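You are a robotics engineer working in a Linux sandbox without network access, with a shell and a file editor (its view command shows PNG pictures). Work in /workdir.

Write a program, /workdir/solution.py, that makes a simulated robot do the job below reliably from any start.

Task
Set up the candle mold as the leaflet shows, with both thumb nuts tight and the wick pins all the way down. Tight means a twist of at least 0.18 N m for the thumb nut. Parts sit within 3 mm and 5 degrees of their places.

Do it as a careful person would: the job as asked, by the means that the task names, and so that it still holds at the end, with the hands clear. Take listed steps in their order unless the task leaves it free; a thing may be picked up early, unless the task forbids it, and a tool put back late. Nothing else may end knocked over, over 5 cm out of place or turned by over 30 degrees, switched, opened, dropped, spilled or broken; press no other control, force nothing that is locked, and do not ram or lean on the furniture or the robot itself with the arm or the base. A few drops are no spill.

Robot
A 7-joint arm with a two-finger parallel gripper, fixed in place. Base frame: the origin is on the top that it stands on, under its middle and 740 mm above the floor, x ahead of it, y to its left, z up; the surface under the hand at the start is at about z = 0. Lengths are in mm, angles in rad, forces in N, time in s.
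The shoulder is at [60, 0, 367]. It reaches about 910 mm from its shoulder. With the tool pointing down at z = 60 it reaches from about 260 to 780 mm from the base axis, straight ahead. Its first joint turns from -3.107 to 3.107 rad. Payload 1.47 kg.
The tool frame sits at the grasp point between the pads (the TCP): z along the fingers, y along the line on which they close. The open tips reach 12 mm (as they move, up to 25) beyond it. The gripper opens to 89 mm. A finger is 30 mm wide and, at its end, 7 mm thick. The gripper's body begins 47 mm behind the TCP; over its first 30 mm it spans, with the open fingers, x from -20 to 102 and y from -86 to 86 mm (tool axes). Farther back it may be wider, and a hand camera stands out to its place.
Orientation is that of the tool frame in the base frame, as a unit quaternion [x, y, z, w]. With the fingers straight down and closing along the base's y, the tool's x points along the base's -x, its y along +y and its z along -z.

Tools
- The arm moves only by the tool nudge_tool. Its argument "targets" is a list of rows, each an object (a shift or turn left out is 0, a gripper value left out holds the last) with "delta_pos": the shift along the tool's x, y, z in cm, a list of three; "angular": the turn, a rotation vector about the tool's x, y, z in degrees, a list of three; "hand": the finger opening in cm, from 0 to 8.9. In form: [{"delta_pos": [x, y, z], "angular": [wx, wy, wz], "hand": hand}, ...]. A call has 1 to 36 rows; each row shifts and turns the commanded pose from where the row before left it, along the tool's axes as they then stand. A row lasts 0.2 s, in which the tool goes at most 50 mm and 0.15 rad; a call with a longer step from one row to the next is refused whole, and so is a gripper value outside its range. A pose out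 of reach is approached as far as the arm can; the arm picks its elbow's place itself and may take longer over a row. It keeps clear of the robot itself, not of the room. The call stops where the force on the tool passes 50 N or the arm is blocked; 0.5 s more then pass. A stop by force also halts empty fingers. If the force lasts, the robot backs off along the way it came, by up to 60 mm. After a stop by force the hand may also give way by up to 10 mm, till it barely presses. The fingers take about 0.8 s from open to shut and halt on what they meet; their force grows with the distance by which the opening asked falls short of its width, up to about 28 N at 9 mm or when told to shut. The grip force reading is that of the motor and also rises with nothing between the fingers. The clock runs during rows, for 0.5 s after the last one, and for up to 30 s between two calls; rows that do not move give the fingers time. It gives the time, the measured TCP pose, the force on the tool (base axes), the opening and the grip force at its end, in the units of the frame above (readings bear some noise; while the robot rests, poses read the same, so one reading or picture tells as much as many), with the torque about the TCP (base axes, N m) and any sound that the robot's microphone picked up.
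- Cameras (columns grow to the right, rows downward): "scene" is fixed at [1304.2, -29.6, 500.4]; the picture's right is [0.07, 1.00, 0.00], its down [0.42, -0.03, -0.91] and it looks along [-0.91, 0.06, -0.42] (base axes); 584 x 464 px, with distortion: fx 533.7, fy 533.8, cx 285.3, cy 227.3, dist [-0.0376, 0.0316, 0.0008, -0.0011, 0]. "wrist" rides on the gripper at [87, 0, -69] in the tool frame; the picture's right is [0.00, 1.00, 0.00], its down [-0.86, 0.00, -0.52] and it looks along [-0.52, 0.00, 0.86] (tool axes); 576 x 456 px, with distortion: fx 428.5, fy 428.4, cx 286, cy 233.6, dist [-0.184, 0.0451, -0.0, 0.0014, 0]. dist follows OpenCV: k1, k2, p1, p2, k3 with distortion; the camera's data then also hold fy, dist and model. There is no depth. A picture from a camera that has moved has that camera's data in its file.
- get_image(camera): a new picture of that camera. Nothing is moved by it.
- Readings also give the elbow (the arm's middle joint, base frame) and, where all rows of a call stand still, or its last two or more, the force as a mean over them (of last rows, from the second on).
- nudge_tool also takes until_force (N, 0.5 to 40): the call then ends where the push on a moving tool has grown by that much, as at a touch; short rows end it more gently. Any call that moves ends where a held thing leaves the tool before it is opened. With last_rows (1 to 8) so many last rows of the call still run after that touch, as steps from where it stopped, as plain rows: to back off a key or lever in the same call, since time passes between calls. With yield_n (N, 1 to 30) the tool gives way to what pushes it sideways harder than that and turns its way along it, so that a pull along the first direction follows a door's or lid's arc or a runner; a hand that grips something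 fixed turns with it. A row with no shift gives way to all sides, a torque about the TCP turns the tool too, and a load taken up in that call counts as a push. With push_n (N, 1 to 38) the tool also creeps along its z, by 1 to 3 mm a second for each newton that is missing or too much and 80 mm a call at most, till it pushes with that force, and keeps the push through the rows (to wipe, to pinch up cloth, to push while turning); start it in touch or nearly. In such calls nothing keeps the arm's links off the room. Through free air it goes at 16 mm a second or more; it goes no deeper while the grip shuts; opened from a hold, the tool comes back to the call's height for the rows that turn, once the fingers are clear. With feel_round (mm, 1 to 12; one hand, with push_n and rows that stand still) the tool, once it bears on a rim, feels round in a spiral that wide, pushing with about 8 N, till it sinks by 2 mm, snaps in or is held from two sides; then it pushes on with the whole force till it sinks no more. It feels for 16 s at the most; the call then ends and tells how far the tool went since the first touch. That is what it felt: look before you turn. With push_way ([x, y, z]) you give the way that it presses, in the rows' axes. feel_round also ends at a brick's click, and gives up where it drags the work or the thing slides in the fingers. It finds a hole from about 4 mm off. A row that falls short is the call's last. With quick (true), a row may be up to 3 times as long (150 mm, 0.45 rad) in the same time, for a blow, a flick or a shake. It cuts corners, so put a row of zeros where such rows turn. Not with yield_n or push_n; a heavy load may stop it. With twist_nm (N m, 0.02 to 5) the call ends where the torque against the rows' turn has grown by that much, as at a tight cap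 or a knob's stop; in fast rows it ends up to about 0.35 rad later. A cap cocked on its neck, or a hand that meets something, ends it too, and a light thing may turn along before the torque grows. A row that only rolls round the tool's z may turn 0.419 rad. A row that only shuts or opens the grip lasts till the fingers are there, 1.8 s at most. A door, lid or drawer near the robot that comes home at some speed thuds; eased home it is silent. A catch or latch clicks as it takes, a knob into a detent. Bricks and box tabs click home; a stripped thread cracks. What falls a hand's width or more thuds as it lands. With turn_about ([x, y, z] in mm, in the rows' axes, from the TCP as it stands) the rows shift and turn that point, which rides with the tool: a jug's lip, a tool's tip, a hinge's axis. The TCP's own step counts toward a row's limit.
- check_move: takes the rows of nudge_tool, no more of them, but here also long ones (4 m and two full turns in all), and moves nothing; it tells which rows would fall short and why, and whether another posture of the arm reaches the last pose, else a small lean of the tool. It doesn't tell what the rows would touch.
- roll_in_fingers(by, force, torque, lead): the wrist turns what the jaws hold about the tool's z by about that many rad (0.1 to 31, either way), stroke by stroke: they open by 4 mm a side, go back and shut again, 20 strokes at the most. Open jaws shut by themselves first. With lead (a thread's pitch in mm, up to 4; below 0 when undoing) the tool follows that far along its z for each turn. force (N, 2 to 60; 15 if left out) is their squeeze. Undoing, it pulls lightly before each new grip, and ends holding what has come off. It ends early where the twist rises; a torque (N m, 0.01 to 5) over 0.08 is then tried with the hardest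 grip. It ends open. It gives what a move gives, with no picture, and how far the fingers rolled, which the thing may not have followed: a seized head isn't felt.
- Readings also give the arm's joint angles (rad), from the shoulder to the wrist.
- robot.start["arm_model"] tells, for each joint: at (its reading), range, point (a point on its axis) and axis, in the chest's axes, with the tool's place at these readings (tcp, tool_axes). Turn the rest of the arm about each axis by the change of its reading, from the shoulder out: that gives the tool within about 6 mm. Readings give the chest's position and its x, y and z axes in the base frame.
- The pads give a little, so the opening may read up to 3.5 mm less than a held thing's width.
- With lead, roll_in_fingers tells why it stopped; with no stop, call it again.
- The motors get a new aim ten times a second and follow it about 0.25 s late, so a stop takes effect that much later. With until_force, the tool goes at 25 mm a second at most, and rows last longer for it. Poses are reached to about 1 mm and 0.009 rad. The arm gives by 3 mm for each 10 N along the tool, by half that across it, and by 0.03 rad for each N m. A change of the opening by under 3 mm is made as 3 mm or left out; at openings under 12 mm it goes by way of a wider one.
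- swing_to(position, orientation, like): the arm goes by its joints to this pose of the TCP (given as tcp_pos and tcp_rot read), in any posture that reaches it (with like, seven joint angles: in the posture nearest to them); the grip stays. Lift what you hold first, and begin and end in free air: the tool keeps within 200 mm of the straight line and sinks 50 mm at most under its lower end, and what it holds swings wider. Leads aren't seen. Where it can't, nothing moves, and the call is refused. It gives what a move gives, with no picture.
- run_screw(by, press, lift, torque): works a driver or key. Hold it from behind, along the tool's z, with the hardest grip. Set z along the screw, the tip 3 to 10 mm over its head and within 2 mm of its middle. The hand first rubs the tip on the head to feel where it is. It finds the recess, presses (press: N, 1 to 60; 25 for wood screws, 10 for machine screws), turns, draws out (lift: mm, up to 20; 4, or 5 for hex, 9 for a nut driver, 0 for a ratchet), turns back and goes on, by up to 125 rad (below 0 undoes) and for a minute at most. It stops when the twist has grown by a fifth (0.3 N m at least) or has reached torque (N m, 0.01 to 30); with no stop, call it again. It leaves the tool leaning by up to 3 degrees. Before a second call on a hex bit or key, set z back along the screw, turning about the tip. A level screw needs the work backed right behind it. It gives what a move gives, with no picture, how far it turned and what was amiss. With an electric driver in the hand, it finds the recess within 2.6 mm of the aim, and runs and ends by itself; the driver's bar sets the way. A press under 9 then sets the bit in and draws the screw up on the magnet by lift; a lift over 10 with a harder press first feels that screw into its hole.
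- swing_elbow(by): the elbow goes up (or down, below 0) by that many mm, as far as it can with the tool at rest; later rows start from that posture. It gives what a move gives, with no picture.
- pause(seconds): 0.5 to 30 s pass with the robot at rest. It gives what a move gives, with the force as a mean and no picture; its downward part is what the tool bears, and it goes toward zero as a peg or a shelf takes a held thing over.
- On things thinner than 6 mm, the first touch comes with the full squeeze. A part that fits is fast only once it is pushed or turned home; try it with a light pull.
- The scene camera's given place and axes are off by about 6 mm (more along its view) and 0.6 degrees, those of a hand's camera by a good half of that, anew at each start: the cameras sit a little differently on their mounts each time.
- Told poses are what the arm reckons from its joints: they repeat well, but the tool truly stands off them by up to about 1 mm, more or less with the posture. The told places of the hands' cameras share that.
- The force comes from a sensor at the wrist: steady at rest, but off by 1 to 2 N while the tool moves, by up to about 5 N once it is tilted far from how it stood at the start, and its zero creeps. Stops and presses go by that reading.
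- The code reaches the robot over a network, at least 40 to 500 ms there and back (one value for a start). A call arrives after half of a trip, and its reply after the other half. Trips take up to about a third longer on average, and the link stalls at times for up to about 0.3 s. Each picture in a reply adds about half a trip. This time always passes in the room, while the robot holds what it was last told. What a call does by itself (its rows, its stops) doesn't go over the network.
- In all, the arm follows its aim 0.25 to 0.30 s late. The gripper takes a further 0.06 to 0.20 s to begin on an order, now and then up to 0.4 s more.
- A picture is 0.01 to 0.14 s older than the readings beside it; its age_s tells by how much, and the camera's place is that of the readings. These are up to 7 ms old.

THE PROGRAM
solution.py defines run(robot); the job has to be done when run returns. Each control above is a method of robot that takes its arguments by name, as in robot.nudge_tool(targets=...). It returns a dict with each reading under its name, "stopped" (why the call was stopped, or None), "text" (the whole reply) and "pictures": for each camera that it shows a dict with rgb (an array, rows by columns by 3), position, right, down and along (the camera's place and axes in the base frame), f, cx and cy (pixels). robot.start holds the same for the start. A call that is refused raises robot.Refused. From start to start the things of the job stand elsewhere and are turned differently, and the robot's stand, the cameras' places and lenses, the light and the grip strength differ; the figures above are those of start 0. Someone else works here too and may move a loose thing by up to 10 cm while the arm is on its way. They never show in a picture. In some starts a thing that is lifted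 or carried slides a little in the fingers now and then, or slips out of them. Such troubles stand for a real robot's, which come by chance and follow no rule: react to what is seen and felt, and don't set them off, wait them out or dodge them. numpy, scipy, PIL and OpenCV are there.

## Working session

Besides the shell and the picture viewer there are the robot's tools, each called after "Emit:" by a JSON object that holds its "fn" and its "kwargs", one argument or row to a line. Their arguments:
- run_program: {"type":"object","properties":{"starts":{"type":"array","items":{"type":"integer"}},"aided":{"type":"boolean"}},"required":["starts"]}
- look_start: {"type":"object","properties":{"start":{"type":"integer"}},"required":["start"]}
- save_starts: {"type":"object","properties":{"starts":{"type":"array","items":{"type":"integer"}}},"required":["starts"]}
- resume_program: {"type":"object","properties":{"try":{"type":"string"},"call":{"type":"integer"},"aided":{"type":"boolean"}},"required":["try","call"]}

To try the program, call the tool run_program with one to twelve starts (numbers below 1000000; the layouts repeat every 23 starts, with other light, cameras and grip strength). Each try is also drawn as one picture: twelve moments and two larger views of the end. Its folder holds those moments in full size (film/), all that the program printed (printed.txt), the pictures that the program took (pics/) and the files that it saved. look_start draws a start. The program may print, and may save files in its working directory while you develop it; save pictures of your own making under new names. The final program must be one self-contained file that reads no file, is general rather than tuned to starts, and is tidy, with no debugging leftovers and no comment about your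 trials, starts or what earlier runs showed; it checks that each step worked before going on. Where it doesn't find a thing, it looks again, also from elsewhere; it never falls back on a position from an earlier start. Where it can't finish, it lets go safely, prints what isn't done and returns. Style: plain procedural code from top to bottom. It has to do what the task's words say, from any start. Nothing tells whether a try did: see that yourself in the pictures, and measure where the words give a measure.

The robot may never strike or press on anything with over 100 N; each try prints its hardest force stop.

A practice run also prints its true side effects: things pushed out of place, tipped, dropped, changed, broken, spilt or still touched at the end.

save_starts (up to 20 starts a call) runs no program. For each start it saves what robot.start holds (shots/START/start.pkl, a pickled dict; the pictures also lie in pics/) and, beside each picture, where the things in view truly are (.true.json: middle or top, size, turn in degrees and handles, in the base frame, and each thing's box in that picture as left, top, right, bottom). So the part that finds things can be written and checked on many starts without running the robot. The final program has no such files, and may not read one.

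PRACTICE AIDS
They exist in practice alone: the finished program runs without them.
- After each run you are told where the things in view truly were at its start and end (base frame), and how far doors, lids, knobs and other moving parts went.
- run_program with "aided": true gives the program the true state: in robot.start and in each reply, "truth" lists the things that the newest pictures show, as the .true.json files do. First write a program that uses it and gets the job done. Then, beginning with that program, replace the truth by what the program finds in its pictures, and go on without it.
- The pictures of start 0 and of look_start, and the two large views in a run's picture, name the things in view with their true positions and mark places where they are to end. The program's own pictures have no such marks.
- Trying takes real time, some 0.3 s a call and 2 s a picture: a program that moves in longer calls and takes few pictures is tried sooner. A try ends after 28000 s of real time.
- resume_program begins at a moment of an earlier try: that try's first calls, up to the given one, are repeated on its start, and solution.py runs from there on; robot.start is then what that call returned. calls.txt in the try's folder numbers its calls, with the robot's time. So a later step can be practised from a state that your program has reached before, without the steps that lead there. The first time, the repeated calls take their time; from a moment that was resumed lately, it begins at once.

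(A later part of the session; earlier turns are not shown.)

```bash
cd /workdir; cat src/c_motion.py src/d_world.py
```

```text
# ---------------------------------------------------------------- moving

def hand_pose(position, facing, tilt=0.0):
    """The tool pointing down with its camera on the side it faces; tilt swings the fingers that way."""
    return level(*position, facing) @ frame(turn=(np.pi, 0, 0)) @ frame(turn=(0, tilt, 0))


def bearing(position):
    return np.arctan2(position[1] - SHOULDER[1], position[0] - SHOULDER[0])


def distance_out(position):
    return np.hypot(position[0] - SHOULDER[0], position[1] - SHOULDER[1])


def spot_at(angle, distance, z=0.0):
    return np.array([SHOULDER[0] + distance * np.cos(angle), SHOULDER[1] + distance * np.sin(angle), z])


def wrist_roll(pose):
    """The last joint's angle, which is 0 with the camera on the side away from the robot."""
    return wrapped(bearing(pose[:3, 3]) - heading(pose) - np.pi)


def tilt_of(pose):
    return np.arctan2(pose[2, 0], -pose[2, 2])


def no_lower(pose, height):
    return raised(pose, max(0.0, height - pose[2, 3]))


def stretch(pose):
    """How far the wrist is from the shoulder when the tool stands at this pose."""
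    arm = carry(pose, (0, 0, -WRIST_BEHIND)) - SHOULDER
    along = arm @ pose[:3, 2]
    return np.hypot(along, np.sqrt(arm @ arm - along ** 2) - WRIST_ASIDE)


def rows_along(start, poses, pace):
    rows = []
    for goal in poses:
        shift, turn = goal[:3, 3] - start[:3, 3], turn_of(between(start, goal))
        turn_pace = 0.36 if np.linalg.norm(turn[:2]) < 1e-6 and np.linalg.norm(shift) < 1e-6 else 0.13
        count = int(np.ceil(max(np.linalg.norm(shift) / pace, np.linalg.norm(turn) / turn_pace) - 1e-6))
        for index in range(count):
            axes = (start @ frame(turn=turn * index / count))[:3, :3]
            rows.append({"delta_pos": (shift @ axes / count / 10).tolist(),
                         "angular": np.degrees(turn / count).tolist()})
        start = goal
    return rows


def note(job, reply):
    """Takes in a reply's readings."""
    job["tool"] = frame(reply["tcp_pos"], Rotation.from_quat(reply["tcp_rot"]).as_rotvec())
    job["opening"] = reply["grip_width"]
    job["reply"] = reply
    return reply


def move(job, poses, pace=35.0, rest=0, opening=None):
    """Moves through free air by way of the poses, then rests for so many rows."""
    rows = rows_along(job["aim"], poses, pace) + [{}] * rest
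    if opening is not None:
        rows.insert(0, {"hand": opening / 10})
    for first in range(0, len(rows), 36):
        reply = note(job, job["robot"].nudge_tool(targets=rows[first:first + 36]))
        if reply["stopped"]:
            job["aim"] = job["tool"]
            raise RuntimeError(f"a move was stopped: {reply['stopped']}")
    job["aim"] = poses[-1]
    if np.linalg.norm(job["tool"][:3, 3] - job["aim"][:3, 3]) > 12:
        job["aim"] = job["tool"]
        raise RuntimeError("the arm fell short of its aim")


def arc(start, goal):
    """Poses on a way round the robot from one pose to another that keeps the last joint within its range."""
    ends = [(bearing(pose[:3, 3]), distance_out(pose[:3, 3]), pose[2, 3], wrist_roll(pose), tilt_of(pose))
            for pose in (start, goal)]
    return [hand_pose(spot_at(angle, distance, z), angle - roll, tilt)
            for angle, distance, z, roll, tilt in np.linspace(*ends, 7)[1:-1]] + [goal]


def swing(job, goal):
    """Goes to the goal by the joints, into the posture with the elbow straight up, or else along an arc."""
    like = [float(angle) for angle in (bearing(goal[:3, 3]), 0, 0, 2.2, 0, 0.9, wrist_roll(goal))]
    try:
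        reply = note(job, job["robot"].swing_to(position=goal[:3, 3].tolist(), like=like,
                                                orientation=Rotation.from_matrix(goal[:3, :3]).as_quat().tolist()))
    except job["robot"].Refused:
        trace("  arc", tilt_of(job["aim"]), wrist_roll(job["aim"]), "to", tilt_of(goal), wrist_roll(goal), distance_out(goal[:3, 3]), stretch(goal))
        move(job, arc(job["aim"], goal))
        return
    job["aim"] = job["tool"] if reply["stopped"] else goal
    if reply["stopped"]:
        raise RuntimeError(f"a swing was stopped: {reply['stopped']}")


def travel(job, goal, height=CLEAR_HEIGHT + 30, opening=None):
    """Goes up to the height, over to the goal and down to it, and comes to rest there."""
    if job["aim"][2, 3] < height - 1:
        move(job, [no_lower(job["aim"], height)])
    swing(job, no_lower(goal, height))
    move(job, [goal], rest=3, opening=opening)


def reachable(job, goal):
    reply = job["robot"].check_move(targets=rows_along(job["aim"], [goal], 6)[:36] or [{}])
    trace("  check", reply["text"][:150])
    return not reply.get("would fall short")


def feel_towards(job, goal, force, pace):
    """Moves straight towards the goal and tells whether a touch ended the move."""
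    start, way = job["aim"], goal[:3, 3] - job["aim"][:3, 3]
    rows = rows_along(start, [goal], max(pace, np.linalg.norm(way) / 35))
    reply = note(job, job["robot"].nudge_tool(targets=rows or [{}], until_force=force))
    job["aim"] = goal
    if reply["stopped"]:
        job["aim"] = frame(way * np.dot(job["tool"][:3, 3] - start[:3, 3], way) / (way @ way + 1e-9)) @ start
    return bool(reply["stopped"])


def feel_way(job, by, force, pace=4.0):
    """Moves straight up by so much (down, below 0) and tells whether a touch ended the move."""
    return feel_towards(job, raised(job["aim"], by), force, pace)


def settle(job, goal, points, tolerance):
    """Comes at the goal anew until the points, which ride with the tool, stand over their places."""
    for attempt in range(16):
        move(job, [raised(goal, 4) @ frame(turn=(0, 0, 0.03)), goal], 8, rest=3)
        errors = (carry(job["tool"], points) - carry(goal, points))[:, :2]
        if np.linalg.norm(errors, axis=1).max() < tolerance * (1 + attempt / 12):
            return
        error = between(goal, job["tool"])
        job["aim"] = goal @ frame(error[:3, 3] / 4, turn_of(error) / 4)


def set_opening(job, opening):
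    note(job, job["robot"].nudge_tool(targets=[{"hand": opening / 10}]))


def photograph(job):
    view = make_view(job["robot"].get_image(camera="wrist")["pictures"]["wrist"])
    view["pose"] = view["told"] @ job["camera error"]
    view["tool"] = job["tool"]
    view["fingers"] = hand_boxes(job["opening"])[:8]
    return view


def viewpoint(point, distance, roll):
    """Where the tool stands to show the point: from straight above if it is far out, else with the tool upright."""
    tilt = 0.0 if roll else np.interp(distance_out(point), (350, 560), (0, CAMERA_SLANT))
    sight = np.array([-np.sin(CAMERA_SLANT), 0, np.cos(CAMERA_SLANT)])
    pose = hand_pose(point, bearing(point) - roll, tilt) @ frame(-distance * sight - CAMERA_PLACE)
    place = pose[:3, 3]
    distance = np.clip(distance_out(place), 290, 680 + 120 * tilt)
    pose[:3, 3] = spot_at(np.clip(bearing(place), -FAR_LEFT, FAR_LEFT - 0.1), distance, place[2])
    return pose


def look_at(job, point, distance, roll=0.0):
    travel(job, viewpoint(point, distance, roll))
    return photograph(job)


# ---------------------------------------------------------------- what stands where

def fit_mold(views, guess):
    """The mold's pose and the hand camera's mounting error that together explain all views.

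    Also returns the share of the mold's outline that fits.
    """
    slack = np.array([50, 50, 0.5, 3, 3, 3, 0.006, 0.006, 0.006])
    scaled = np.zeros(9)

    def unpack(scaled):
        values = scaled * slack
        error = frame(values[3:6], values[6:])
        return guess @ level(*values[:2], 0, values[2]), error, [dict(view, pose=view["told"] @ error) for view in views]

    for reach in (32, 24, 12, 6, 3, 2):
        mold, error, moved = unpack(scaled)
        edges = [find_edges(view, "mold", mold, reach) for view in moved]
        found = np.concatenate([edge[3] for edge in edges])
        if found.sum() < 60:
            return mold, error, 0.0

        def errors(scaled):
            mold, _, moved = unpack(scaled)
            return np.concatenate([misfit(view, mold, edge) for view, edge in zip(moved, edges)])

        scaled = least_squares(lambda trial: np.r_[softened(errors(trial)[found], reach / 3), 2 * trial],
                               scaled, method="lm", xtol=1e-5, ftol=1e-5).x
    return *unpack(scaled)[:2], np.mean(found & (abs(errors(scaled)) < 1.2))


def find_mold(job):
    """Finds the mold, and learns from views all round it how the hand camera really sits."""
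    hints = guess_mold(make_view(job["robot"].start["pictures"]["scene"]), (300, 150), 750)
    spots = [pose[:3, 3] for pose in hints]
    spots += [spot_at(angle, 500) for angle in (0, 0.7, 1.4, -0.7, -1.4)]
    for spot in spots:
        views = [look_at(job, spot, 440)]
        for guess in guess_mold(views[0], spot, 350):
            middle = raised(guess, STUD_TOP + 16)[:3, 3]
            poses = [hand_pose(middle, bearing(middle) - roll) for roll in (-2.35, -0.8, 0.8, 2.35)]
            travel(job, poses[0])
            views.append(photograph(job))
            for pose in poses[1:]:
                move(job, [pose], rest=4)
                views.append(photograph(job))
            mold, error, fitting = max((fit_mold(views, pose) for pose in (guess, guess @ level(0, 0, 0, np.pi))),
                                       key=lambda result: result[2])
            trace("mold", mold[:2, 3], np.degrees(heading(mold)), error[:3, 3], turn_of(error) * 1000, fitting)
            if fitting > 0.6:
                job["mold"], job["camera error"] = mold, error
                return [dict(view, pose=view["told"] @ error) for view in views]
    raise RuntimeError("the mold was not found")


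def same_thing(kind, pose, other_kind, other):
    return (kind == other_kind or kind in TUBES and other_kind in TUBES) and apart(pose, other) < 1.8 * HALF[kind]


def behind_leaflet(job, pose):
    if job["leaflet"] is None:
        return False
    first, second = job["leaflet"]
    return np.cross(first - pose[:3, 3], first - second)[2] < 0


def sightings_of(job, kind, views, centre, reach):
    """What the views show of a kind where it can stand: not behind the leaflet, and pins only in their block."""
    found = [sighting for view in views for sighting in find_standing(view, kind, centre, reach, 0.0)]
    if kind == "pin" and len(job["block"]) == 3:
        found = [sighting for sighting in found if any(apart(sighting[2], hole) < 12 for hole in job["block"])]
    astray = any(part["kind"] == kind and not part["placed"] and (part["pose"] is None or part["pose"][2, 3] > 25)
                 for part in job["parts"])
    for floor, half_width in FLOORS.get(kind, ()) if astray and job["block"] else ():
        found += [sighting for view in views for sighting in find_standing(view, kind, job["mold"][:2, 3], 150, floor)
                  if (abs(between(job["mold"], sighting[2])[:2, 3]) < (PLATE[0], half_width)).all()]
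    return [sighting for sighting in found if not behind_leaflet(job, sighting[2])]


def update_parts(job, views, centre, reach):
    """Matches the loose parts with what the views show round the centre; returns those that were seen."""
    loose = [part for part in job["parts"] if not part["placed"] and part is not job["held"]]
    sightings = [sighting for kind in SIDES if any(part["kind"] == kind for part in loose)
                 for sighting in sightings_of(job, kind, views, centre, reach)]
    things = [(part["kind"], part["pose"]) for part in job["parts"] if part["placed"]]
    seen, strays = [], []
    for _, kind, pose in sorted(sightings, key=lambda sighting: -sighting[0]):
        if any(same_thing(kind, pose, *thing) for thing in things):
            continue
        things.append((kind, pose))
        known = [part for part in loose if part["kind"] == kind and part["pose"] is not None
                 and upright(part["pose"]) and apart(part["pose"], pose) < 12]
        if known:
            known[0]["pose"] = turned_like(kind, pose, known[0]["pose"])
            seen.append(known[0]["name"])
        else:
            strays.append((kind, pose))
    for kind, pose in strays:
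        unseen = [part for part in loose if part["kind"] == kind and part["name"] not in seen
                  and (part["pose"] is None or apart(part["pose"], pose) < 130)]
        if unseen:
            part = min(unseen, key=lambda part: 130 if part["pose"] is None else apart(part["pose"], pose))
            part["pose"] = pose
            seen.append(part["name"])
            trace("  found", part["name"], pose[:2, 3], np.degrees(heading(pose)))
    return seen


def look_closely(job, part, middle):
    """Notes how the part lies near this spot, if close views from two sides show it there."""
    kind, part["pose"] = part["kind"], None
    points = obstacles(job, part)
    rolls = [roll for roll in (-1.2, 1.2, 0.0, -2.4, 2.4)
             if clearance(viewpoint(middle, 270, roll), hand_boxes(89), points) > 12]
    set_opening(job, 89)
    views = []
    for roll in rolls[:3]:
        views.append(look_at(job, middle, 270, roll))
        ways = [way for other in views[:-1] for way in find_lying([other, views[-1]], kind, middle, 45, LIFTS, 1)]
        quality, pose = max(ways, key=lambda way: way[0], default=(0.0, None))
        trace("  close look", len(views), part["name"], middle, quality, *([] if pose is None else [middle_of(kind, pose), pose[:3, 2]]))
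        if quality > MIN_FIT_LYING[kind]:
            part["pose"] = pose
            return


def look_for_fallen(job, part, views):
    """Takes a close look wherever the views hint at the part lying on its side."""
    kind = part["kind"]
    hints = [way for view in views for way in find_lying([view], kind, job["mold"][:2, 3], 480, [0], 4)]
    seen = [middle_of(other["kind"], other["pose"]) for other in job["parts"]
            if other["pose"] is not None and other["kind"] != "bridge"]
    looks = 0
    for quality, pose in sorted(hints, key=lambda way: -way[0]):
        middle = middle_of(kind, pose)
        if quality < 0.55 or looks == 4 or part["pose"] is not None:
            return
        if not behind_leaflet(job, pose) and all(np.linalg.norm((middle - other)[:2]) > 22 for other in seen):
            trace("  hint", part["name"], middle, quality)
            seen.append(middle)
            looks += 1
            look_closely(job, part, middle * (1, 1, 0) + (0, 0, HALF[kind]))


def survey(job, wanted, views=()):
    """Looks over the bench round the mold, and again from other sides while a wanted part is missing."""
    set_opening(job, 89)
    rounds = [([(-180, -140), (-180, 90), (180, 90), (180, -140)], 0.0),
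              ([(330, 80), (330, -130), (0, -260), (-330, -130), (-330, 80), (0, 110)], 0.0),
              ([(-200, 100), (200, 100), (200, -160), (-200, -160)], 1.2),
              ([(-200, -160), (200, -160), (200, 100), (-200, 100)], -1.2)]
    for spots, roll in rounds:
        views = [*views, *(look_at(job, carry(job["mold"], (x, y, 0)), 470 if roll else 440, roll) for x, y in spots)]
        if job["leaflet"] is None:
            job["leaflet"] = find_leaflet(views, job["mold"])
        update_parts(job, views, job["mold"][:2, 3], 480)
        for part in wanted:
            if part["pose"] is None and part["kind"] in PATCH and (job["block"] or roll):
                look_for_fallen(job, part, views)
        if all(part["pose"] is not None for part in wanted):
            break
        views = []
    if not job["block"]:
        job["block"] = [part["pose"] for part in wanted
                        if part["kind"] == "pin" and part["pose"] is not None and upright(part["pose"])]


# ---------------------------------------------------------------- planning a grip

def walls(pose, outline):
    """Points on the upright walls from an outline down to the bench."""
    corners = carry(pose, outline)
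    rim = np.vstack([np.linspace(first, second, 1 + int(np.linalg.norm(second - first) / 5), endpoint=False)
                     for first, second in zip(corners, np.roll(corners, -1, axis=0))])
    return np.vstack([rim - (0, 0, down) for down in np.arange(0, rim[:, 2].max(), 7)])


def bounds(kind, pose):
    """A level outline round the part, at the height of its highest point."""
    corners = carry(pose, corners_of(kind))
    hull = cv2.convexHull(corners[:, :2].astype(np.float32))[:, 0]
    return np.c_[hull, np.full(len(hull), corners[:, 2].max())]


def obstacles(job, left_out):
    """Points on everything that the hand has to keep clear of, but for one part."""
    mold = job["mold"]
    points = [walls(np.eye(4), STAND), walls(mold, rectangle(*PLATE)), walls(mold, rectangle(166, 11, 6))]
    points += [walls(mold, ring(0, 3.5, STUD_TOP, x, 6)) for x in STUDS]
    points += [walls(mold, ring(0, 26, PLUG_TOP, x, 12)) for x in TUBES.values()]
    points += [walls(level(*hole[:2, 3], 0, heading(mold)), outline) for hole in job["block"]
               for outline in (rectangle(24, 21, BLOCK_TOP), rectangle(41, 11, 6))]
    points += [walls(np.eye(4), bounds(part["kind"], part["pose"])) for part in job["parts"]
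               if part is not left_out and part["pose"] is not None]
    if job["leaflet"] is not None:
        first, second = job["leaflet"]
        along = (second - first) / np.linalg.norm(second - first)
        back = np.cross((0, 0, 1), along)
        foot = np.linspace(first - 30 * along, second + 30 * along, 50) - 5 * back
        points += [foot + z * (0.42 * back + (0, 0, 1)) for z in range(0, 280, 10)]
    return np.vstack(points)


def clearance(tool, boxes, points):
    local = carry(np.linalg.inv(tool), points).astype(np.float32)
    local = local[(abs(local[:, :2] - (30, 0)) < (105, 95)).all(axis=1)]
    gaps = np.maximum(np.maximum(boxes[:, None, 0] - local, local - boxes[:, None, 1]), 0)
    return np.sqrt((gaps ** 2).sum(axis=2).min(initial=400))


def lifted_clear(kind, pose):
    """The part's pose once it is high enough to pass over everything on the bench."""
    return no_lower(pose, CLEAR_HEIGHT + HEIGHT[kind])


def wrist_clearance(tool, points):
    """The room round the wrist, which hangs low behind a tool that is tilted far."""
    along, outward = tool[:3, 2], spot_at(bearing(tool[:3, 3]), 1.0) - SHOULDER * (1, 1, 0)
    aside = outward - along * (outward @ along)
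    wrist = tool[:3, 3] - WRIST_BEHIND * along - WRIST_ASIDE * aside / np.linalg.norm(aside)
    return np.linalg.norm(points - wrist, axis=1).min() - WRIST_RADIUS


def awkwardness(kind, pose, grip, points):
    """How awkward it is to grip or release the part at this pose; infinite where it can't be done."""
    tool = pose @ grip
    roll, tilt = abs(wrist_roll(tool)), tilt_of(tool)
    outward, steep = np.sin(tilt) * np.cos(roll), max(0, tilt - 0.6)
    if (abs(tool[2, 1]) > 0.3 or not -0.8 < tilt < 1.22 or roll > (2.2 if steep else 2.85)
            or outward > np.interp(distance_out(tool[:3, 3]), (450, 650), (0.42, 0.73))
            or bearing(carry(tool, (0, 0, -WRIST_BEHIND))) > FAR_LEFT):
        return np.inf
    stretches = [stretch(step @ grip) for step in np.linspace(pose, lifted_clear(kind, pose), 4)]
    near, far, width = min(stretches), max(stretches), width_in(kind, grip)
    if far > FULL_STRETCH - 4 or near < 172 or width + PLAY[kind] > 89:
        return np.inf
    boxes = np.vstack([hand_boxes(width)[:2], hand_boxes(width + PLAY[kind])])
    heights = tool[2, 3] + (boxes * tool[2, :3]).min(axis=1).sum(axis=1)
    room = min(clearance(tool, boxes, points), heights[6:].min() - 3, wrist_clearance(tool, points) if steep else 20)
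    if room < 1.5 or heights.min() < -5:
        return np.inf
    return (0.3 * max(0, 10 - room) + 0.3 * max(0, -heights.min()) + 0.05 * max(0, far - 625)
            + 0.03 * max(0, 230 - near) + 0.15 * roll + max(0, roll - 2.2) + 4 * steep * (1 + abs(outward)))


def grip_on(kind, tilt, offset):
    """The tool's pose in the frame of the part that it grips."""
    pad = GRIP_DEPTH[kind] / 2
    middle = -GRIP_DEPTH[kind] + pad * np.cos(tilt) + 15 * abs(np.sin(tilt))
    return hand_pose((offset, 0, middle), 0, tilt) @ frame((0, 0, pad - finger_reach(2 * HALF[kind])))


def grip_on_fallen(kind, pose, turn, tilt, offset=0.0):
    """A grip on a part that lies or stands on its head, with the pads' lowest corner just off the bench.

    Unturned, the hand closes across the part with its camera towards the part's top.
    The offset takes it from the middle of a pin's head along the shaft.
    """
    middle = middle_of(kind, pose) - offset * pose[:3, 2]
    room = middle[2] - 1.3
    depth = min(FALLEN_DEPTH[kind], room)
    shift = np.clip(15 - (room - depth * np.cos(tilt)) / (abs(np.sin(tilt)) + 1e-6), -4, 12) * np.sign(tilt)
    facing = turn + (np.arctan2(pose[1, 2], pose[0, 2]) if lying(pose) else heading(pose))
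    grip = between(pose, hand_pose(middle, facing, tilt))
    return grip @ frame((shift, 0, depth - finger_reach(width_in(kind, grip))))


def grips_for(part, fitting):
    """Grips on the part with their costs: for fitting it to the mold, or else for just moving it."""
    kind, pose = part["kind"], part["pose"]
    if not upright(pose):
        ways = [(turn, tilt, 0.0) for turn in (0, np.pi) for tilt in FALLEN_TILTS]
        if kind == "pin" and not fitting:
            ways += [(turn, tilt, offset) for turn in (0, np.pi) for tilt in (0, 0.3, -0.3) for offset in (36, 52, 68, 84)]
        elif kind != "pin" and lying(pose):
            ways += [(turn, tilt, 0.0) for turn in (-np.pi / 2, np.pi / 2) for tilt in FALLEN_TILTS]
        return [(abs(tilt) + abs(np.sin(turn)) + offset / 25, grip_on_fallen(kind, pose, turn, tilt, offset))
                for turn, tilt, offset in ways if kind == "pin" or not fitting]
    tilts = {"nut": TILTS[:1], "bridge": TILTS[:3]}.get(kind, TILTS) if fitting else TILTS
    offsets = (0, 40, -40, 80, -80, 120, -120) if kind == "bridge" and not fitting else (0,)
    return [(3 * abs(tilt) + abs(offset) / 30, grip_on(kind, tilt, offset)) for tilt in tilts for offset in offsets]


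def easiest(job, part, poses, grip, points):
    """Of the poses and those in which the part stands the same, the least awkward in this grip, after its cost."""
    ways = [(awkwardness(part["kind"], turned, grip, points), turned)
            for pose in poses for turned in alike(part["kind"], pose)
            if not any((abs(turned @ grip - tool) < (0.2, 0.2, 0.2, 15)).all() for tool in job["barred"])]
    return min(ways, key=lambda way: way[0], default=(np.inf, None))


def plan_grip(job, part, goals, grips):
    """The least awkward way to take the part to one of the goals: its pose, the grip and the goal, or None."""
    points = obstacles(job, part)
    best, plan = np.inf, None
    for cost, grip in grips:
        if cost < best:
            taking, pose = easiest(job, part, [part["pose"]], grip, points)
            leaving, goal = easiest(job, part, goals if cost + taking < best else [], grip, points)
            if cost + taking + leaving < best:
                best, plan = cost + taking + leaving, (pose, grip, goal)
    trace("  plan", part["name"], best, *([] if plan is None else ["tilt", tilt_of(plan[0] @ plan[1]), tilt_of(plan[2] @ plan[1]), "at", plan[1][:3, 3], "rolls", wrist_roll(plan[0] @ plan[1]), wrist_roll(plan[2] @ plan[1])]))
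    return plan


def free_places(job, part):
    """Roomy places in easy reach where the part could stand for a while."""
    kind, points = part["kind"], obstacles(job, part)[::3, :2]
    near = job["tool"] if part["pose"] is None else part["pose"]
    long = BRIDGE_HALF_LENGTH - 25 if kind == "bridge" else 0
    places = []
    for x, y, yaw in itertools.product(range(-250, 301, 25), range(-270, 131, 25), (0, 0.5, -0.5, np.pi / 2) if long else (0,)):
        pose = job["mold"] @ level(x, y, HEIGHT[kind], yaw)
        if 330 < distance_out(pose[:3, 3]) < 600 and not behind_leaflet(job, pose):
            local = abs((points - pose[:2, 3]) @ pose[:2, :2]) - (long, 0)
            room = np.linalg.norm(np.maximum(local, 0), axis=1).min()
            if room > HALF[kind] + 25:
                places.append((apart(pose, near) / 15 + abs(y) / 15 - min(room, 130), len(places), pose))
    chosen = []
    for *_, pose in sorted(places):
        if len(chosen) < 4 and all(apart(pose, other) > 45 for other in chosen):
            chosen.append(pose)
    return chosen


def resting_poses(job, part):
    """The ways to put the part down, in lists from the most to the least wanted.

    These are: upright, lying so that it can be stood up from there, and on its head.
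    """
    kind, places, points = part["kind"], free_places(job, part), obstacles(job, part)
    if kind == "bridge":
        return [places]
    yaws = np.arange(0, 6, np.pi / 8)
    lain = [laid(kind, (*place[:2, 3], HALF[kind]), yaw) for place in places for yaw in yaws]
    lain = [pose for pose in lain if awkwardness(kind, pose, grip_on_fallen(kind, pose, 0, FALLEN_TILTS[0]), points) < 1.2]
    if kind == "pin":
        return [lain]
    standing = [place @ level(0, 0, 0, yaw) for place in places for yaw in yaws[:3 if SIDES[kind] else 1]]
    over = [turned_over(kind, pose) for pose in standing]
    return [standing + over, lain] if kind in TUBES else [standing, lain, over]
```

```bash
cd /workdir; cat src/e_steps.py
```

```text
# ---------------------------------------------------------------- taking and putting down

def carrying_height(job):
    """The height of the TCP at which the held part passes over everything on the bench."""
    return CLEAR_HEIGHT + max(25, HEIGHT[job["held"]["kind"]] + np.linalg.inv(job["in hand"])[2, 3])


def tool_for(job, goal):
    return goal @ np.linalg.inv(job["in hand"])


def held_above(job, goal):
    return (job["tool"] @ job["in hand"])[2, 3] - goal[2, 3]


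def holding(job):
    return 0.8 * job["width"] - 2 < job["opening"] < job["width"] + 2.5


def in_bridge(part):
    return part["kind"] == "pin" and part["pose"][2, 3] > BRIDGE_TOP + PIN_HEAD


def hover_over(job, part, grip):
    """Brings the open hand over the part, and tells whether things there stand as they were last seen."""
    planned = part["pose"]
    before = [(other, other["pose"]) for other in job["parts"] if other["pose"] is not None]
    job["barred"].append(planned @ grip)
    travel(job, lifted_clear(part["kind"], planned) @ grip, opening=89)
    if not reachable(job, planned @ grip):
        return False
    job["barred"].pop()
    if not upright(planned) or in_bridge(part):
        return True
    if part["name"] not in update_parts(job, [photograph(job)], planned[:2, 3], 150):
        if part["name"] not in update_parts(job, [look_at(job, planned[:3, 3], 400)], planned[:2, 3], 200):
            part["pose"] = None
            return False
        travel(job, lifted_clear(part["kind"], planned) @ grip)
    trace("  seen", between(planned, part["pose"])[:3, 3], turn_of(between(planned, part["pose"])))
    return (all(apart(other["pose"], pose) < 6 for other, pose in before)
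            and np.linalg.norm(turn_of(between(planned, part["pose"]))) < 0.1)


def find_flats(job, part, grip):
    """Grips a nut anew till the pads lie on two of its eight flats: on its corners it rolls when it is turned."""
    first, points = part["pose"], obstacles(job, part)
    off = np.pi / 8 - np.arccos(min(1.0, job["opening"] / (2 * HALF["nut"] - 0.1)))
    for turn in (off, -off):
        pose = first @ level(0, 0, 0, turn)
        if job["opening"] > NUT_ON_FLATS and awkwardness("nut", pose, grip, points) < np.inf:
            trace("  regrip", job["opening"], turn)
            set_opening(job, NUT_OPENING)
            move(job, [pose @ grip], rest=1)
            set_opening(job, 0)
            part["pose"] = pose


def seen_in_fingers(job, part):
    """The pose of a part that was gripped from above; a nut may turn out to stand on its head."""
    kind, view = part["kind"], photograph(job)
    guesses = [part["pose"]] + [turned_over(kind, part["pose"])] * (kind == "nut")
    pose, fitting, _ = max((fit_part([view], kind, guess, GRIPPED, (12, 6, 3, 2)) for guess in guesses), key=lambda fit: fit[1])
    trace("  gripped", job["opening"], "moved", between(part["pose"], pose)[:3, 3], "fit", fitting)
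    if fitting < 0.5:
        raise RuntimeError(f"the {part['name']} does not sit well in the fingers")
    return pose


def close_on(job, part, grip):
    """Goes down round the part as it was last seen, grips it, notes how it sits in the fingers and lifts it."""
    kind, pose = part["kind"], part["pose"]
    grasp, job["width"] = pose @ grip, width_in(kind, grip)
    if not upright(pose):
        part["pose"] = None
    move(job, [lifted_clear(kind, pose) @ grip], opening=job["width"] + PLAY[kind])
    if feel_way(job, grasp[2, 3] - job["aim"][2, 3], 5) and job["tool"][2, 3] > grasp[2, 3] + 2:
        job["barred"].append(grasp)
        raise RuntimeError(f"the hand met something on its way to the {part['name']}")
    move(job, [no_lower(grasp, job["aim"][2, 3] + bool(job["reply"]["stopped"]))], rest=1)
    set_opening(job, 0)
    if not holding(job):
        raise RuntimeError(f"the fingers did not close on the {part['name']}")
    if upright(pose):
        if kind == "nut" and grasp[2, 2] < -0.999:
            find_flats(job, part, grip)
        job["in hand"] = between(job["tool"], seen_in_fingers(job, part))
    else:
        job["in hand"] = between(raised(grasp, job["tool"][2, 3] - grasp[2, 3]), pose)
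        trace("  gripped fallen", job["opening"], job["tool"][:3, 3] - grasp[:3, 3], job["reply"]["joint angles"])
    job["held"] = part
    move(job, [raised(job["aim"], 45 if kind == "pin" else 20)], 8)
    move(job, [no_lower(job["aim"], carrying_height(job))])


def held_from_above(job):
    return job["in hand"][2, 2] < -0.8


def pick_up(job, part, goal):
    """Lifts the part in a grip that suits the goal and returns the goal, turned to suit the grip.

    A part that can't be gripped that way as it stands or lies is first put down in a better way.
    Without a goal that is all that is done. A pin that lay is let go a little short of its goal.
    """
    kind = part["kind"]
    for _ in range(10):
        if job["reply"]["time_s"] > PATIENCE:
            break
        if part["pose"] is not None and lying(part["pose"]):
            look_closely(job, part, middle_of(kind, part["pose"]))
        if part["pose"] is None:
            survey(job, [part])
        if part["pose"] is None:
            raise RuntimeError(f"the {part['name']} was not found")
        plan = goal is not None and plan_grip(job, part, [raised(goal, 30 * lying(part["pose"]))], grips_for(part, True))
        direct = bool(plan)
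        for places in [] if plan else resting_poses(job, part):
            plan = plan or plan_grip(job, part, places, grips_for(part, False))
        if not plan:
            part["pose"] = None
            raise RuntimeError(f"there is no room to grip the {part['name']}")
        part["pose"], grip, target = plan
        if not hover_over(job, part, grip):
            continue
        close_on(job, part, grip)
        if direct and (kind != "nut" or held_from_above(job) and job["opening"] <= NUT_ON_FLATS):
            return target
        put_down(job)
        if goal is None:
            return None
    raise RuntimeError(f"the {part['name']} could not be picked up")


def check_hold(job):
    """Makes sure that the part is still held, and notes it if it has slid in the fingers."""
    kind = job["held"]["kind"]
    if not holding(job):
        raise RuntimeError(f"the {job['held']['name']} slipped out of the fingers")
    if not held_from_above(job):
        return
    view, expected = photograph(job), job["tool"] @ job["in hand"]
    unmoved = fit_part([view], kind, expected, GRIPPED / 10, (3, 2))[1]
    trace("  in hand", unmoved)
    if unmoved < 0.65:
        pose, fitting, _ = max((fit_part([view], kind, raised(expected, -drop), SLID, (12, 6, 3, 2))
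                                for drop in np.arange(-3, GRIP_DEPTH[kind], 3)), key=lambda fit: fit[1])
        trace("  slid?", between(expected, pose)[:3, 3], turn_of(between(expected, pose)) * 1000, fitting)
        if fitting > max(0.5, unmoved + 0.15):
            job["in hand"] = between(job["tool"], pose)


def release(job):
    """Opens the fingers and takes the hand up."""
    part, job["held"] = job["held"], None
    part["pose"] = job["tool"] @ job["in hand"]
    set_opening(job, job["width"] + PLAY[part["kind"]])
    move(job, [raised(job["aim"], GRIP_DEPTH[part["kind"]])], 10)
    move(job, [no_lower(job["aim"], CLEAR_HEIGHT + 30)], rest=4)


def put_down(job):
    """Sets the held part on the bench where there is room, upright if the grip allows it."""
    part, grip = job["held"], np.linalg.inv(job["in hand"])
    points = obstacles(job, part)
    ways = [easiest(job, part, places, grip, points) for places in resting_poses(job, part)]
    place = next((place for cost, place in ways if cost < np.inf), None)
    if place is None:
        raise RuntimeError(f"there is no room to put the {part['name']} down")
    job["barred"].append(place @ grip)
    travel(job, raised(place @ grip, 110), carrying_height(job))
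    check_hold(job)
    move(job, [raised(tool_for(job, place), 110)])
    feel_way(job, -98, 4) or feel_way(job, -18, 4, 1.0)
    check_hold(job)
    trace("  put down", held_above(job, place), "tilt", tilt_of(job["tool"]), "roll", wrist_roll(job["tool"]), "at", place[:3, 3], place[:3, 2], job["reply"]["joint angles"])
    job["barred"].pop()
    as_planned = held_above(job, place) < 14
    release(job)
    either_end = part["kind"] in TUBES and place[2, 2] < -0.8
    part["pose"] = None if not as_planned else turned_over(part["kind"], place) if either_end else place


def recover(job):
    """Gets the hand clear and empty after something has gone wrong."""
    part = job["held"]
    if part is not None and not holding(job):
        job["held"], part["pose"] = None, None
    if job["held"] is None:
        set_opening(job, min(job["opening"] + 12, 89))
        move(job, [no_lower(job["aim"], CLEAR_HEIGHT + 30)], 15)
    else:
        move(job, [no_lower(job["aim"], carrying_height(job))], 15)
        if part["kind"] == "pin" and part["pose"] is not None:
            thread_pin(job, part["pose"], BRIDGE_TOP if in_bridge(part) else BLOCK_TOP)
            release(job)
        else:
            put_down(job)


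def let_go(job):
    """Lowers what is still held till it rests on something, and opens the fingers."""
    part = job["held"]
    if part is not None:
        feel_way(job, finger_reach(0) + 4 - job["aim"][2, 3], 4)
        release(job)
        part["pose"] = None


# ---------------------------------------------------------------- tubes and bridge

def confirm(job, part, goal, view):
    """Tells whether the view shows the part at its goal, and notes that."""
    pose, fitting, shown = fit_part([view], part["kind"], goal, CLOSE_BY, (6, 3, 2))
    trace("  confirm", part["name"], between(goal, pose)[:3, 3], np.degrees(heading(between(goal, pose))), "fit", fitting, shown)
    part["placed"] = bool(fitting > MIN_FIT[part["kind"]] - 0.1 and shown > 0.4
                          and np.linalg.norm(pose[:3, 3] - goal[:3, 3]) < 3)
    if part["placed"]:
        part["pose"] = raised(turned_like(part["kind"], pose, goal), goal[2, 3] - pose[2, 3])
    return part["placed"]


def fit_over(job, goal, entry, points, tolerance, force):
    """Lowers the held part onto its seat. It first meets the mold at entry above the goal;
    the points, in its own frame, are those that have to find their way."""
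    travel(job, raised(tool_for(job, goal), entry + 20), carrying_height(job))
    check_hold(job)
    for x, y in SEARCH:
        above = raised(tool_for(job, goal @ level(2.5 * tolerance * x, 2.5 * tolerance * y, 0)), entry + 5)
        settle(job, above, carry(job["in hand"], points), tolerance)
        feel_way(job, -10, 5, 1.0) or feel_way(job, -entry, force, 2.0)
        check_hold(job)
        trace("  seat", x, y, held_above(job, goal), job["reply"]["ft_force"])
        if held_above(job, goal) < 2.5:
            return
        move(job, [raised(job["aim"], entry + 5 - held_above(job, goal))], 4)
    raise RuntimeError(f"the {job['held']['name']} did not go onto its place")


def tube_place(job, kind):
    return job["mold"] @ level(TUBES[kind], 0, PLATE[2] + HEIGHT[kind])


def make_room(job, bridge):
    """Lays the bridge aside if the tubes, once they stand, would leave no room to grip it."""
    parts = [dict(part, pose=tube_place(job, part["kind"])) if part["kind"] in TUBES else part for part in job["parts"]]
    if bridge["pose"] is not None and not plan_grip(dict(job, parts=parts), bridge,
                                                    [job["mold"] @ level(0, 0, BRIDGE_TOP)], grips_for(bridge, True)):
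        pick_up(job, bridge, None)


def seat(job, part, goal, entry, points, tolerance, force):
    if part["pose"] is None and confirm(job, part, goal, look_at(job, goal[:3, 3], 260)):
        return
    goal = pick_up(job, part, goal)
    fit_over(job, goal, entry, points, tolerance, force)
    release(job)
    if not confirm(job, part, goal, photograph(job)):
        part["pose"] = None
        raise RuntimeError(f"the {part['name']} does not sit in its place")


def seat_tube(job, part):
    kind = part["kind"]
    seat(job, part, tube_place(job, kind), PLUG_TOP - PLATE[2], [(0, 0, -HEIGHT[kind])], 0.6, 8)


def seat_bridge(job, part):
    seat(job, part, job["mold"] @ level(0, 0, BRIDGE_TOP), STUD_TOP - BRIDGE_TOP + HEIGHT["bridge"],
         [(x, 0, -HEIGHT["bridge"]) for x in STUDS], 0.45, 12)


# ---------------------------------------------------------------- thumb nuts

def catch_thread(job, goal):
    """Sets the held nut on its stud and turns it, till a light pull no longer lifts it off."""
    entry = STUD_TOP - BRIDGE_TOP
    goal = goal @ level(0, 0, 0, wrist_roll(tool_for(job, goal)) + FIRST_TURN / 2)
    height = carrying_height(job)
    for x, y in SEARCH[:7]:
        travel(job, raised(tool_for(job, goal), entry + 14), height)
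        check_hold(job)
        if job["opening"] > NUT_ON_FLATS + 0.3 or job["in hand"][2, 2] > -0.9985:
            raise RuntimeError(f"the {job['held']['name']} sits askew in the fingers")
        centre, height = job["in hand"][:3, 3] * (1, 1, 0), 0
        settle(job, raised(tool_for(job, goal @ level(2 * x, 2 * y, 0)), entry + 2.5), [centre], 0.6)
        rows = [{}] * 7 + [{"angular": [0, 0, np.degrees(FIRST_TURN / 10)]}] * 10 + [{}]
        reply = note(job, job["robot"].nudge_tool(targets=rows, turn_about=centre.tolist(), push_n=4))
        job["aim"] = job["tool"]
        trace("  nut turned", between(goal, job["tool"] @ job["in hand"])[:3, 3], reply["ft_force"], reply["stopped"])
        pulled = feel_way(job, 14, 11, 1.0)
        trace("  nut pulled", pulled, held_above(job, goal), job["reply"]["ft_force"])
        if pulled and holding(job) and held_above(job, goal) < entry:
            return
    raise RuntimeError(f"the {job['held']['name']} did not catch the thread")


def nut_on_stud(job, part, pose, view):
    """Tells whether the view shows the nut on its stud, and notes how high it stands."""
    found, fitting, _ = fit_part([view], "nut", pose, ON_STUD, (16, 8, 4, 2))
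    trace("  nut at", between(pose, found)[:2, 3], found[2, 3] - BRIDGE_TOP - HEIGHT["nut"], fitting)
    part["placed"] = bool(fitting > 0.65 and apart(found, pose) < 4.5)
    part["pose"] = raised(pose, found[2, 3] - pose[2, 3]) if part["placed"] else None
    return part["placed"]


def start_nut(job, part, x):
    goal = job["mold"] @ level(x, 0, BRIDGE_TOP + HEIGHT["nut"])
    started, part["to go"] = raised(goal, NUT_TRAVEL), NUT_RUN
    if part["pose"] is None and nut_on_stud(job, part, started, look_at(job, goal[:3, 3], 220)):
        return
    catch_thread(job, raised(pick_up(job, part, started), -NUT_TRAVEL))
    started[:2, 3] = (job["tool"] @ job["in hand"])[:2, 3]
    release(job)
    if not nut_on_stud(job, part, started, photograph(job)):
        raise RuntimeError(f"the {part['name']} does not sit on its stud")


def roll_nut(job, part, by):
    """Turns the nut between the fingers by so much, or till it is tight; returns the twist that ended it, or 0."""
    left = part["to go"] - by
    for _ in range(6):
        reply = note(job, job["robot"].roll_in_fingers(by=float(min(part["to go"] - left, 31)), torque=TWIST, lead=PITCH))
        job["aim"] = job["tool"]
        part["to go"] -= reply["fingers rolled"]
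        trace("  rolled", reply["fingers rolled"], reply["strokes"], reply["stopped"], job["tool"][:3, 3], reply["time_s"])
        if reply["stopped"]:
            slipping = re.search(r"at about ([0-9.]+) N m", reply["stopped"])
            if not slipping and "twist" not in reply["stopped"]:
                raise RuntimeError(f"the {part['name']} could not be turned: {reply['stopped']}")
            return float(slipping[1]) if slipping else TWIST
        if part["to go"] < left + 0.5:
            break
    return 0.0


def turn_nut(job, part, by):
    """Turns a nut on its stud by so much at most, looks at it, and tells whether it is down and tight."""
    pose, before = part["pose"], part["to go"]
    grasp = hand_pose(pose[:3, 3] + (0, 0, 13.5), bearing(pose[:3, 3]))
    travel(job, raised(grasp, 22), opening=NUT_OPENING)
    if feel_way(job, -22, 5):
        raise RuntimeError(f"the hand met something on its way to the {part['name']}")
    twist = roll_nut(job, part, by)
    set_opening(job, NUT_OPENING)
    move(job, [raised(job["aim"], 22)], 8, rest=3)
    expected = no_lower(raised(pose, (part["to go"] - before) * PITCH / (2 * np.pi)), BRIDGE_TOP + HEIGHT["nut"])
    if not nut_on_stud(job, part, expected, photograph(job)):
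        part["pose"] = expected
        raise RuntimeError(f"the {part['name']} does not sit on its stud")
    return twist > TIGHT and part["pose"][2, 3] < BRIDGE_TOP + HEIGHT["nut"] + 1.8


def tighten_nuts(job, first, second):
    """A nut that bears down alone levers the bridge's other end up, so both are brought close to it first."""
    for part, short in ((first, 6.0), (second, 2.5)):
        if part["to go"] > short + 1:
            turn_nut(job, part, part["to go"] - short)
    tight = 0
    for part in (first, second) * 5:
        before = part["to go"]
        if not turn_nut(job, part, 40):
            tight = 0
        elif before - part["to go"] > 1.5:
            tight = 1
        else:
            tight += 1
        if tight == 3:
            return
    raise RuntimeError("the nuts do not come tight on the bridge")


# ---------------------------------------------------------------- wick pins

def thread_pin(job, goal, face):
    """Feels with the held pin's tip for the hole in a face at that height, and lets the pin down to the goal.

    A pin may lean between the pads, so the search runs mostly along them.
    """
    entry = face + HEIGHT["pin"] - goal[2, 3]
    travel(job, raised(tool_for(job, goal), entry + 20), carrying_height(job))
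    for x, y in PIN_SEARCH:
        check_hold(job)
        tool = tool_for(job, goal @ level(x, y, 0))
        move(job, [raised(tool, job["aim"][2, 3] - tool[2, 3])], 8, rest=2)
        touched = feel_way(job, entry - 9 - held_above(job, goal), 3, 1.5)
        trace("  peck", x, y, touched, held_above(job, goal) - entry)
        if not touched:
            feel_towards(job, raised(tool_for(job, goal), -3), 8, 3.0)
            trace("  down", held_above(job, goal), job["reply"]["ft_force"])
            return
        move(job, [raised(job["aim"], 7)], 7)
    raise RuntimeError(f"the {job['held']['name']} did not find its hole")


def press_home(job, goal):
    """Presses on a pin's head with the finger tips and returns how far above the goal it stops."""
    home = hand_pose(goal[:3, 3] + (0, 0, finger_reach(0)), bearing(goal[:3, 3]))
    travel(job, raised(home, max(job["aim"][2, 3] - home[2, 3], 45)), opening=0)
    feel_way(job, home[2, 3] + 6 - job["aim"][2, 3], 6)
    feel_way(job, home[2, 3] - 6 - job["aim"][2, 3], 6, 1.0)
    height = job["tool"][2, 3] - home[2, 3]
    move(job, [raised(job["aim"], 30)], 15)
    trace("  pressed", height)
    return height


def seat_pin(job, part, x):
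    goal = job["parts"][3]["pose"] @ level(x, 0, PIN_HEAD)
    if part["pose"] is not None or not confirm(job, part, goal, look_at(job, goal[:3, 3], 220)):
        thread_pin(job, pick_up(job, part, goal), BRIDGE_TOP)
        release(job)
        confirm(job, part, goal, photograph(job))
    height = press_home(job, goal)
    part["placed"] = bool(abs(height) < 2.5)
    part["pose"] = goal if part["placed"] else raised(goal, height) if height > 0 else None
    if not part["placed"]:
        raise RuntimeError(f"the {part['name']} is not all the way down")
```

```bash
cd /workdir; cat src/y_run.py src/z_dev.py dev/ed.py
```

```text
# ---------------------------------------------------------------- the job

def look_round(job):
    angle = bearing(job["tool"][:3, 3])
    travel(job, hand_pose(spot_at(angle, 420, 380), angle), 380)
    survey(job, job["parts"], find_mold(job))


def step_back(job):
    move(job, [raised(job["aim"], 60)])


def steps_of(job):
    tubes, bridge, nuts, pins = job["parts"][:3], job["parts"][3], job["parts"][4:6], job["parts"][6:]
    steps = [("finding the parts", look_round), ("making room for the tubes", make_room, bridge)]
    steps += [(f"standing the {tube['name']} on its plug", seat_tube, tube) for tube in tubes]
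    steps += [("laying the bridge over the studs", seat_bridge, bridge)]
    steps += [(f"starting the {nut['name']} on its stud", start_nut, nut, x) for nut, x in zip(nuts, STUDS)]
    steps += [("tightening the nuts", tighten_nuts, *nuts)]
    steps += [(f"pushing the {pin['name']} down", seat_pin, pin, x) for pin, x in zip(pins, TUBES.values())]
    return steps + [("taking the hand away", step_back)]


def succeeds(job, step, *arguments):
    try:
        step(job, *arguments)
    except (RuntimeError, job["robot"].Refused) as trouble:
        print(f"Trouble: {trouble}")
        trace("!!", trouble)
        return False
    return True


def persevere(job, step, *arguments):
    """Tries a step again and again, getting the hand clear in between; tells whether it worked in the end."""
    for _ in range(6):
        if succeeds(job, step, *arguments):
            return True
        succeeds(job, recover) or succeeds(job, recover) or succeeds(job, let_go)
    return False


def run(robot):
    names = [*TUBES, "bridge", "first nut", "second nut", "first pin", "second pin", "third pin"]
    parts = [{"name": name, "kind": name if name in SIDES else name.split()[1], "pose": None, "placed": False}
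             for name in names]
    job = {"robot": robot, "camera error": np.eye(4), "parts": parts, "held": None, "leaflet": None,
           "block": [], "barred": []}
    note(job, robot.start)
    job["aim"] = job["tool"]
    steps = steps_of(job)
    for index, (_, *step) in enumerate(steps):
        checkpoint(job, index - 1)
        if not persevere(job, *step):
            print("Not done: " + "; ".join(name for name, *_ in steps[index:]))
            return
    print("The mold is set up.")


import pickle, time, base64
np.set_printoptions(suppress=True, precision=2, linewidth=200)
_log = []
_base = 0
_RESUME = None


def trace(*things):
    with open("trace.txt", "a") as file:
        print(f"[{_base + len(_log)}]", *[f"{t:.2f}" if isinstance(t, float) else t for t in things], file=file)


def do_steps(job, first):
    steps = steps_of(job)[1:]
    for index in range(first, len(steps)):
        checkpoint(job, index)
        if not persevere(job, *steps[index][1:]):
            succeeds(job, let_go)
            print("Not done", steps[index][0])
            return
    print("The mold is set up.")


def checkpoint(job, name):
    if name < 0:
        return
    state = {k: v for k, v in job.items() if k != "robot"}
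    state["reply"] = {k: v for k, v in job["reply"].items() if k not in ("pictures", "truth")}
    call = _base + len(_log)
    pickle.dump((call, name, state), open(f"job_{call}.pkl", "wb"))
    pickle.dump((job["mold"], job["camera error"]), open("cal.pkl", "wb"))
    trace("==", name, "t", job["reply"]["time_s"])


class _Spy:
    def __init__(self, robot):
        self._robot, self.start, self.Refused = robot, robot.start, robot.Refused

    def __getattr__(self, name):
        def call(**arguments):
            if len(_log) > 1000:
                raise KeyError("call budget")
            try:
                reply = getattr(self._robot, name)(**arguments)
            except self.Refused as refusal:
                _log.append(("refused " + name, arguments, {"text": str(refusal)}))
                raise
            slim = dict(reply)
            slim["pictures"] = {k: {a: b for a, b in v.items() if a != "rgb"} for k, v in reply.get("pictures", {}).items()}
            _log.append((name, arguments, slim))
            return reply
        return call


_run = run


def run(robot):
    global _base
    began = time.process_time()
    try:
        if _RESUME:
            _base, name, job = pickle.loads(base64.b64decode(_RESUME))
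            job["robot"] = _Spy(robot)
            pickle.dump((job["mold"], job["camera error"]), open("cal.pkl", "wb"))
            pickle.dump(job["reply"], open("first.pkl", "wb"))
            globals().get("_experiment", do_steps)(job, name)
        else:
            _run(_Spy(robot))
    except Exception:
        import traceback
        trace(traceback.format_exc())
        print("CRASH", traceback.format_exc().splitlines()[-1])
    finally:
        pickle.dump(_log, open("log.pkl", "wb"))
        print("cpu", round(time.process_time() - began), "calls", len(_log), "pictures", sum(c[0] == "get_image" for c in _log))
def sub(f,a,b,n=1):
    s=open(f).read(); assert s.count(a)>=1,(f,a); assert n!=1 or s.count(a)==1,(f,a,s.count(a)); open(f,'w').write(s.replace(a,b))
A,B,C,D,E,Y=['/workdir/src/'+x+'.py' for x in 'a_head b_vision c_motion d_world e_steps y_run'.split()]
```

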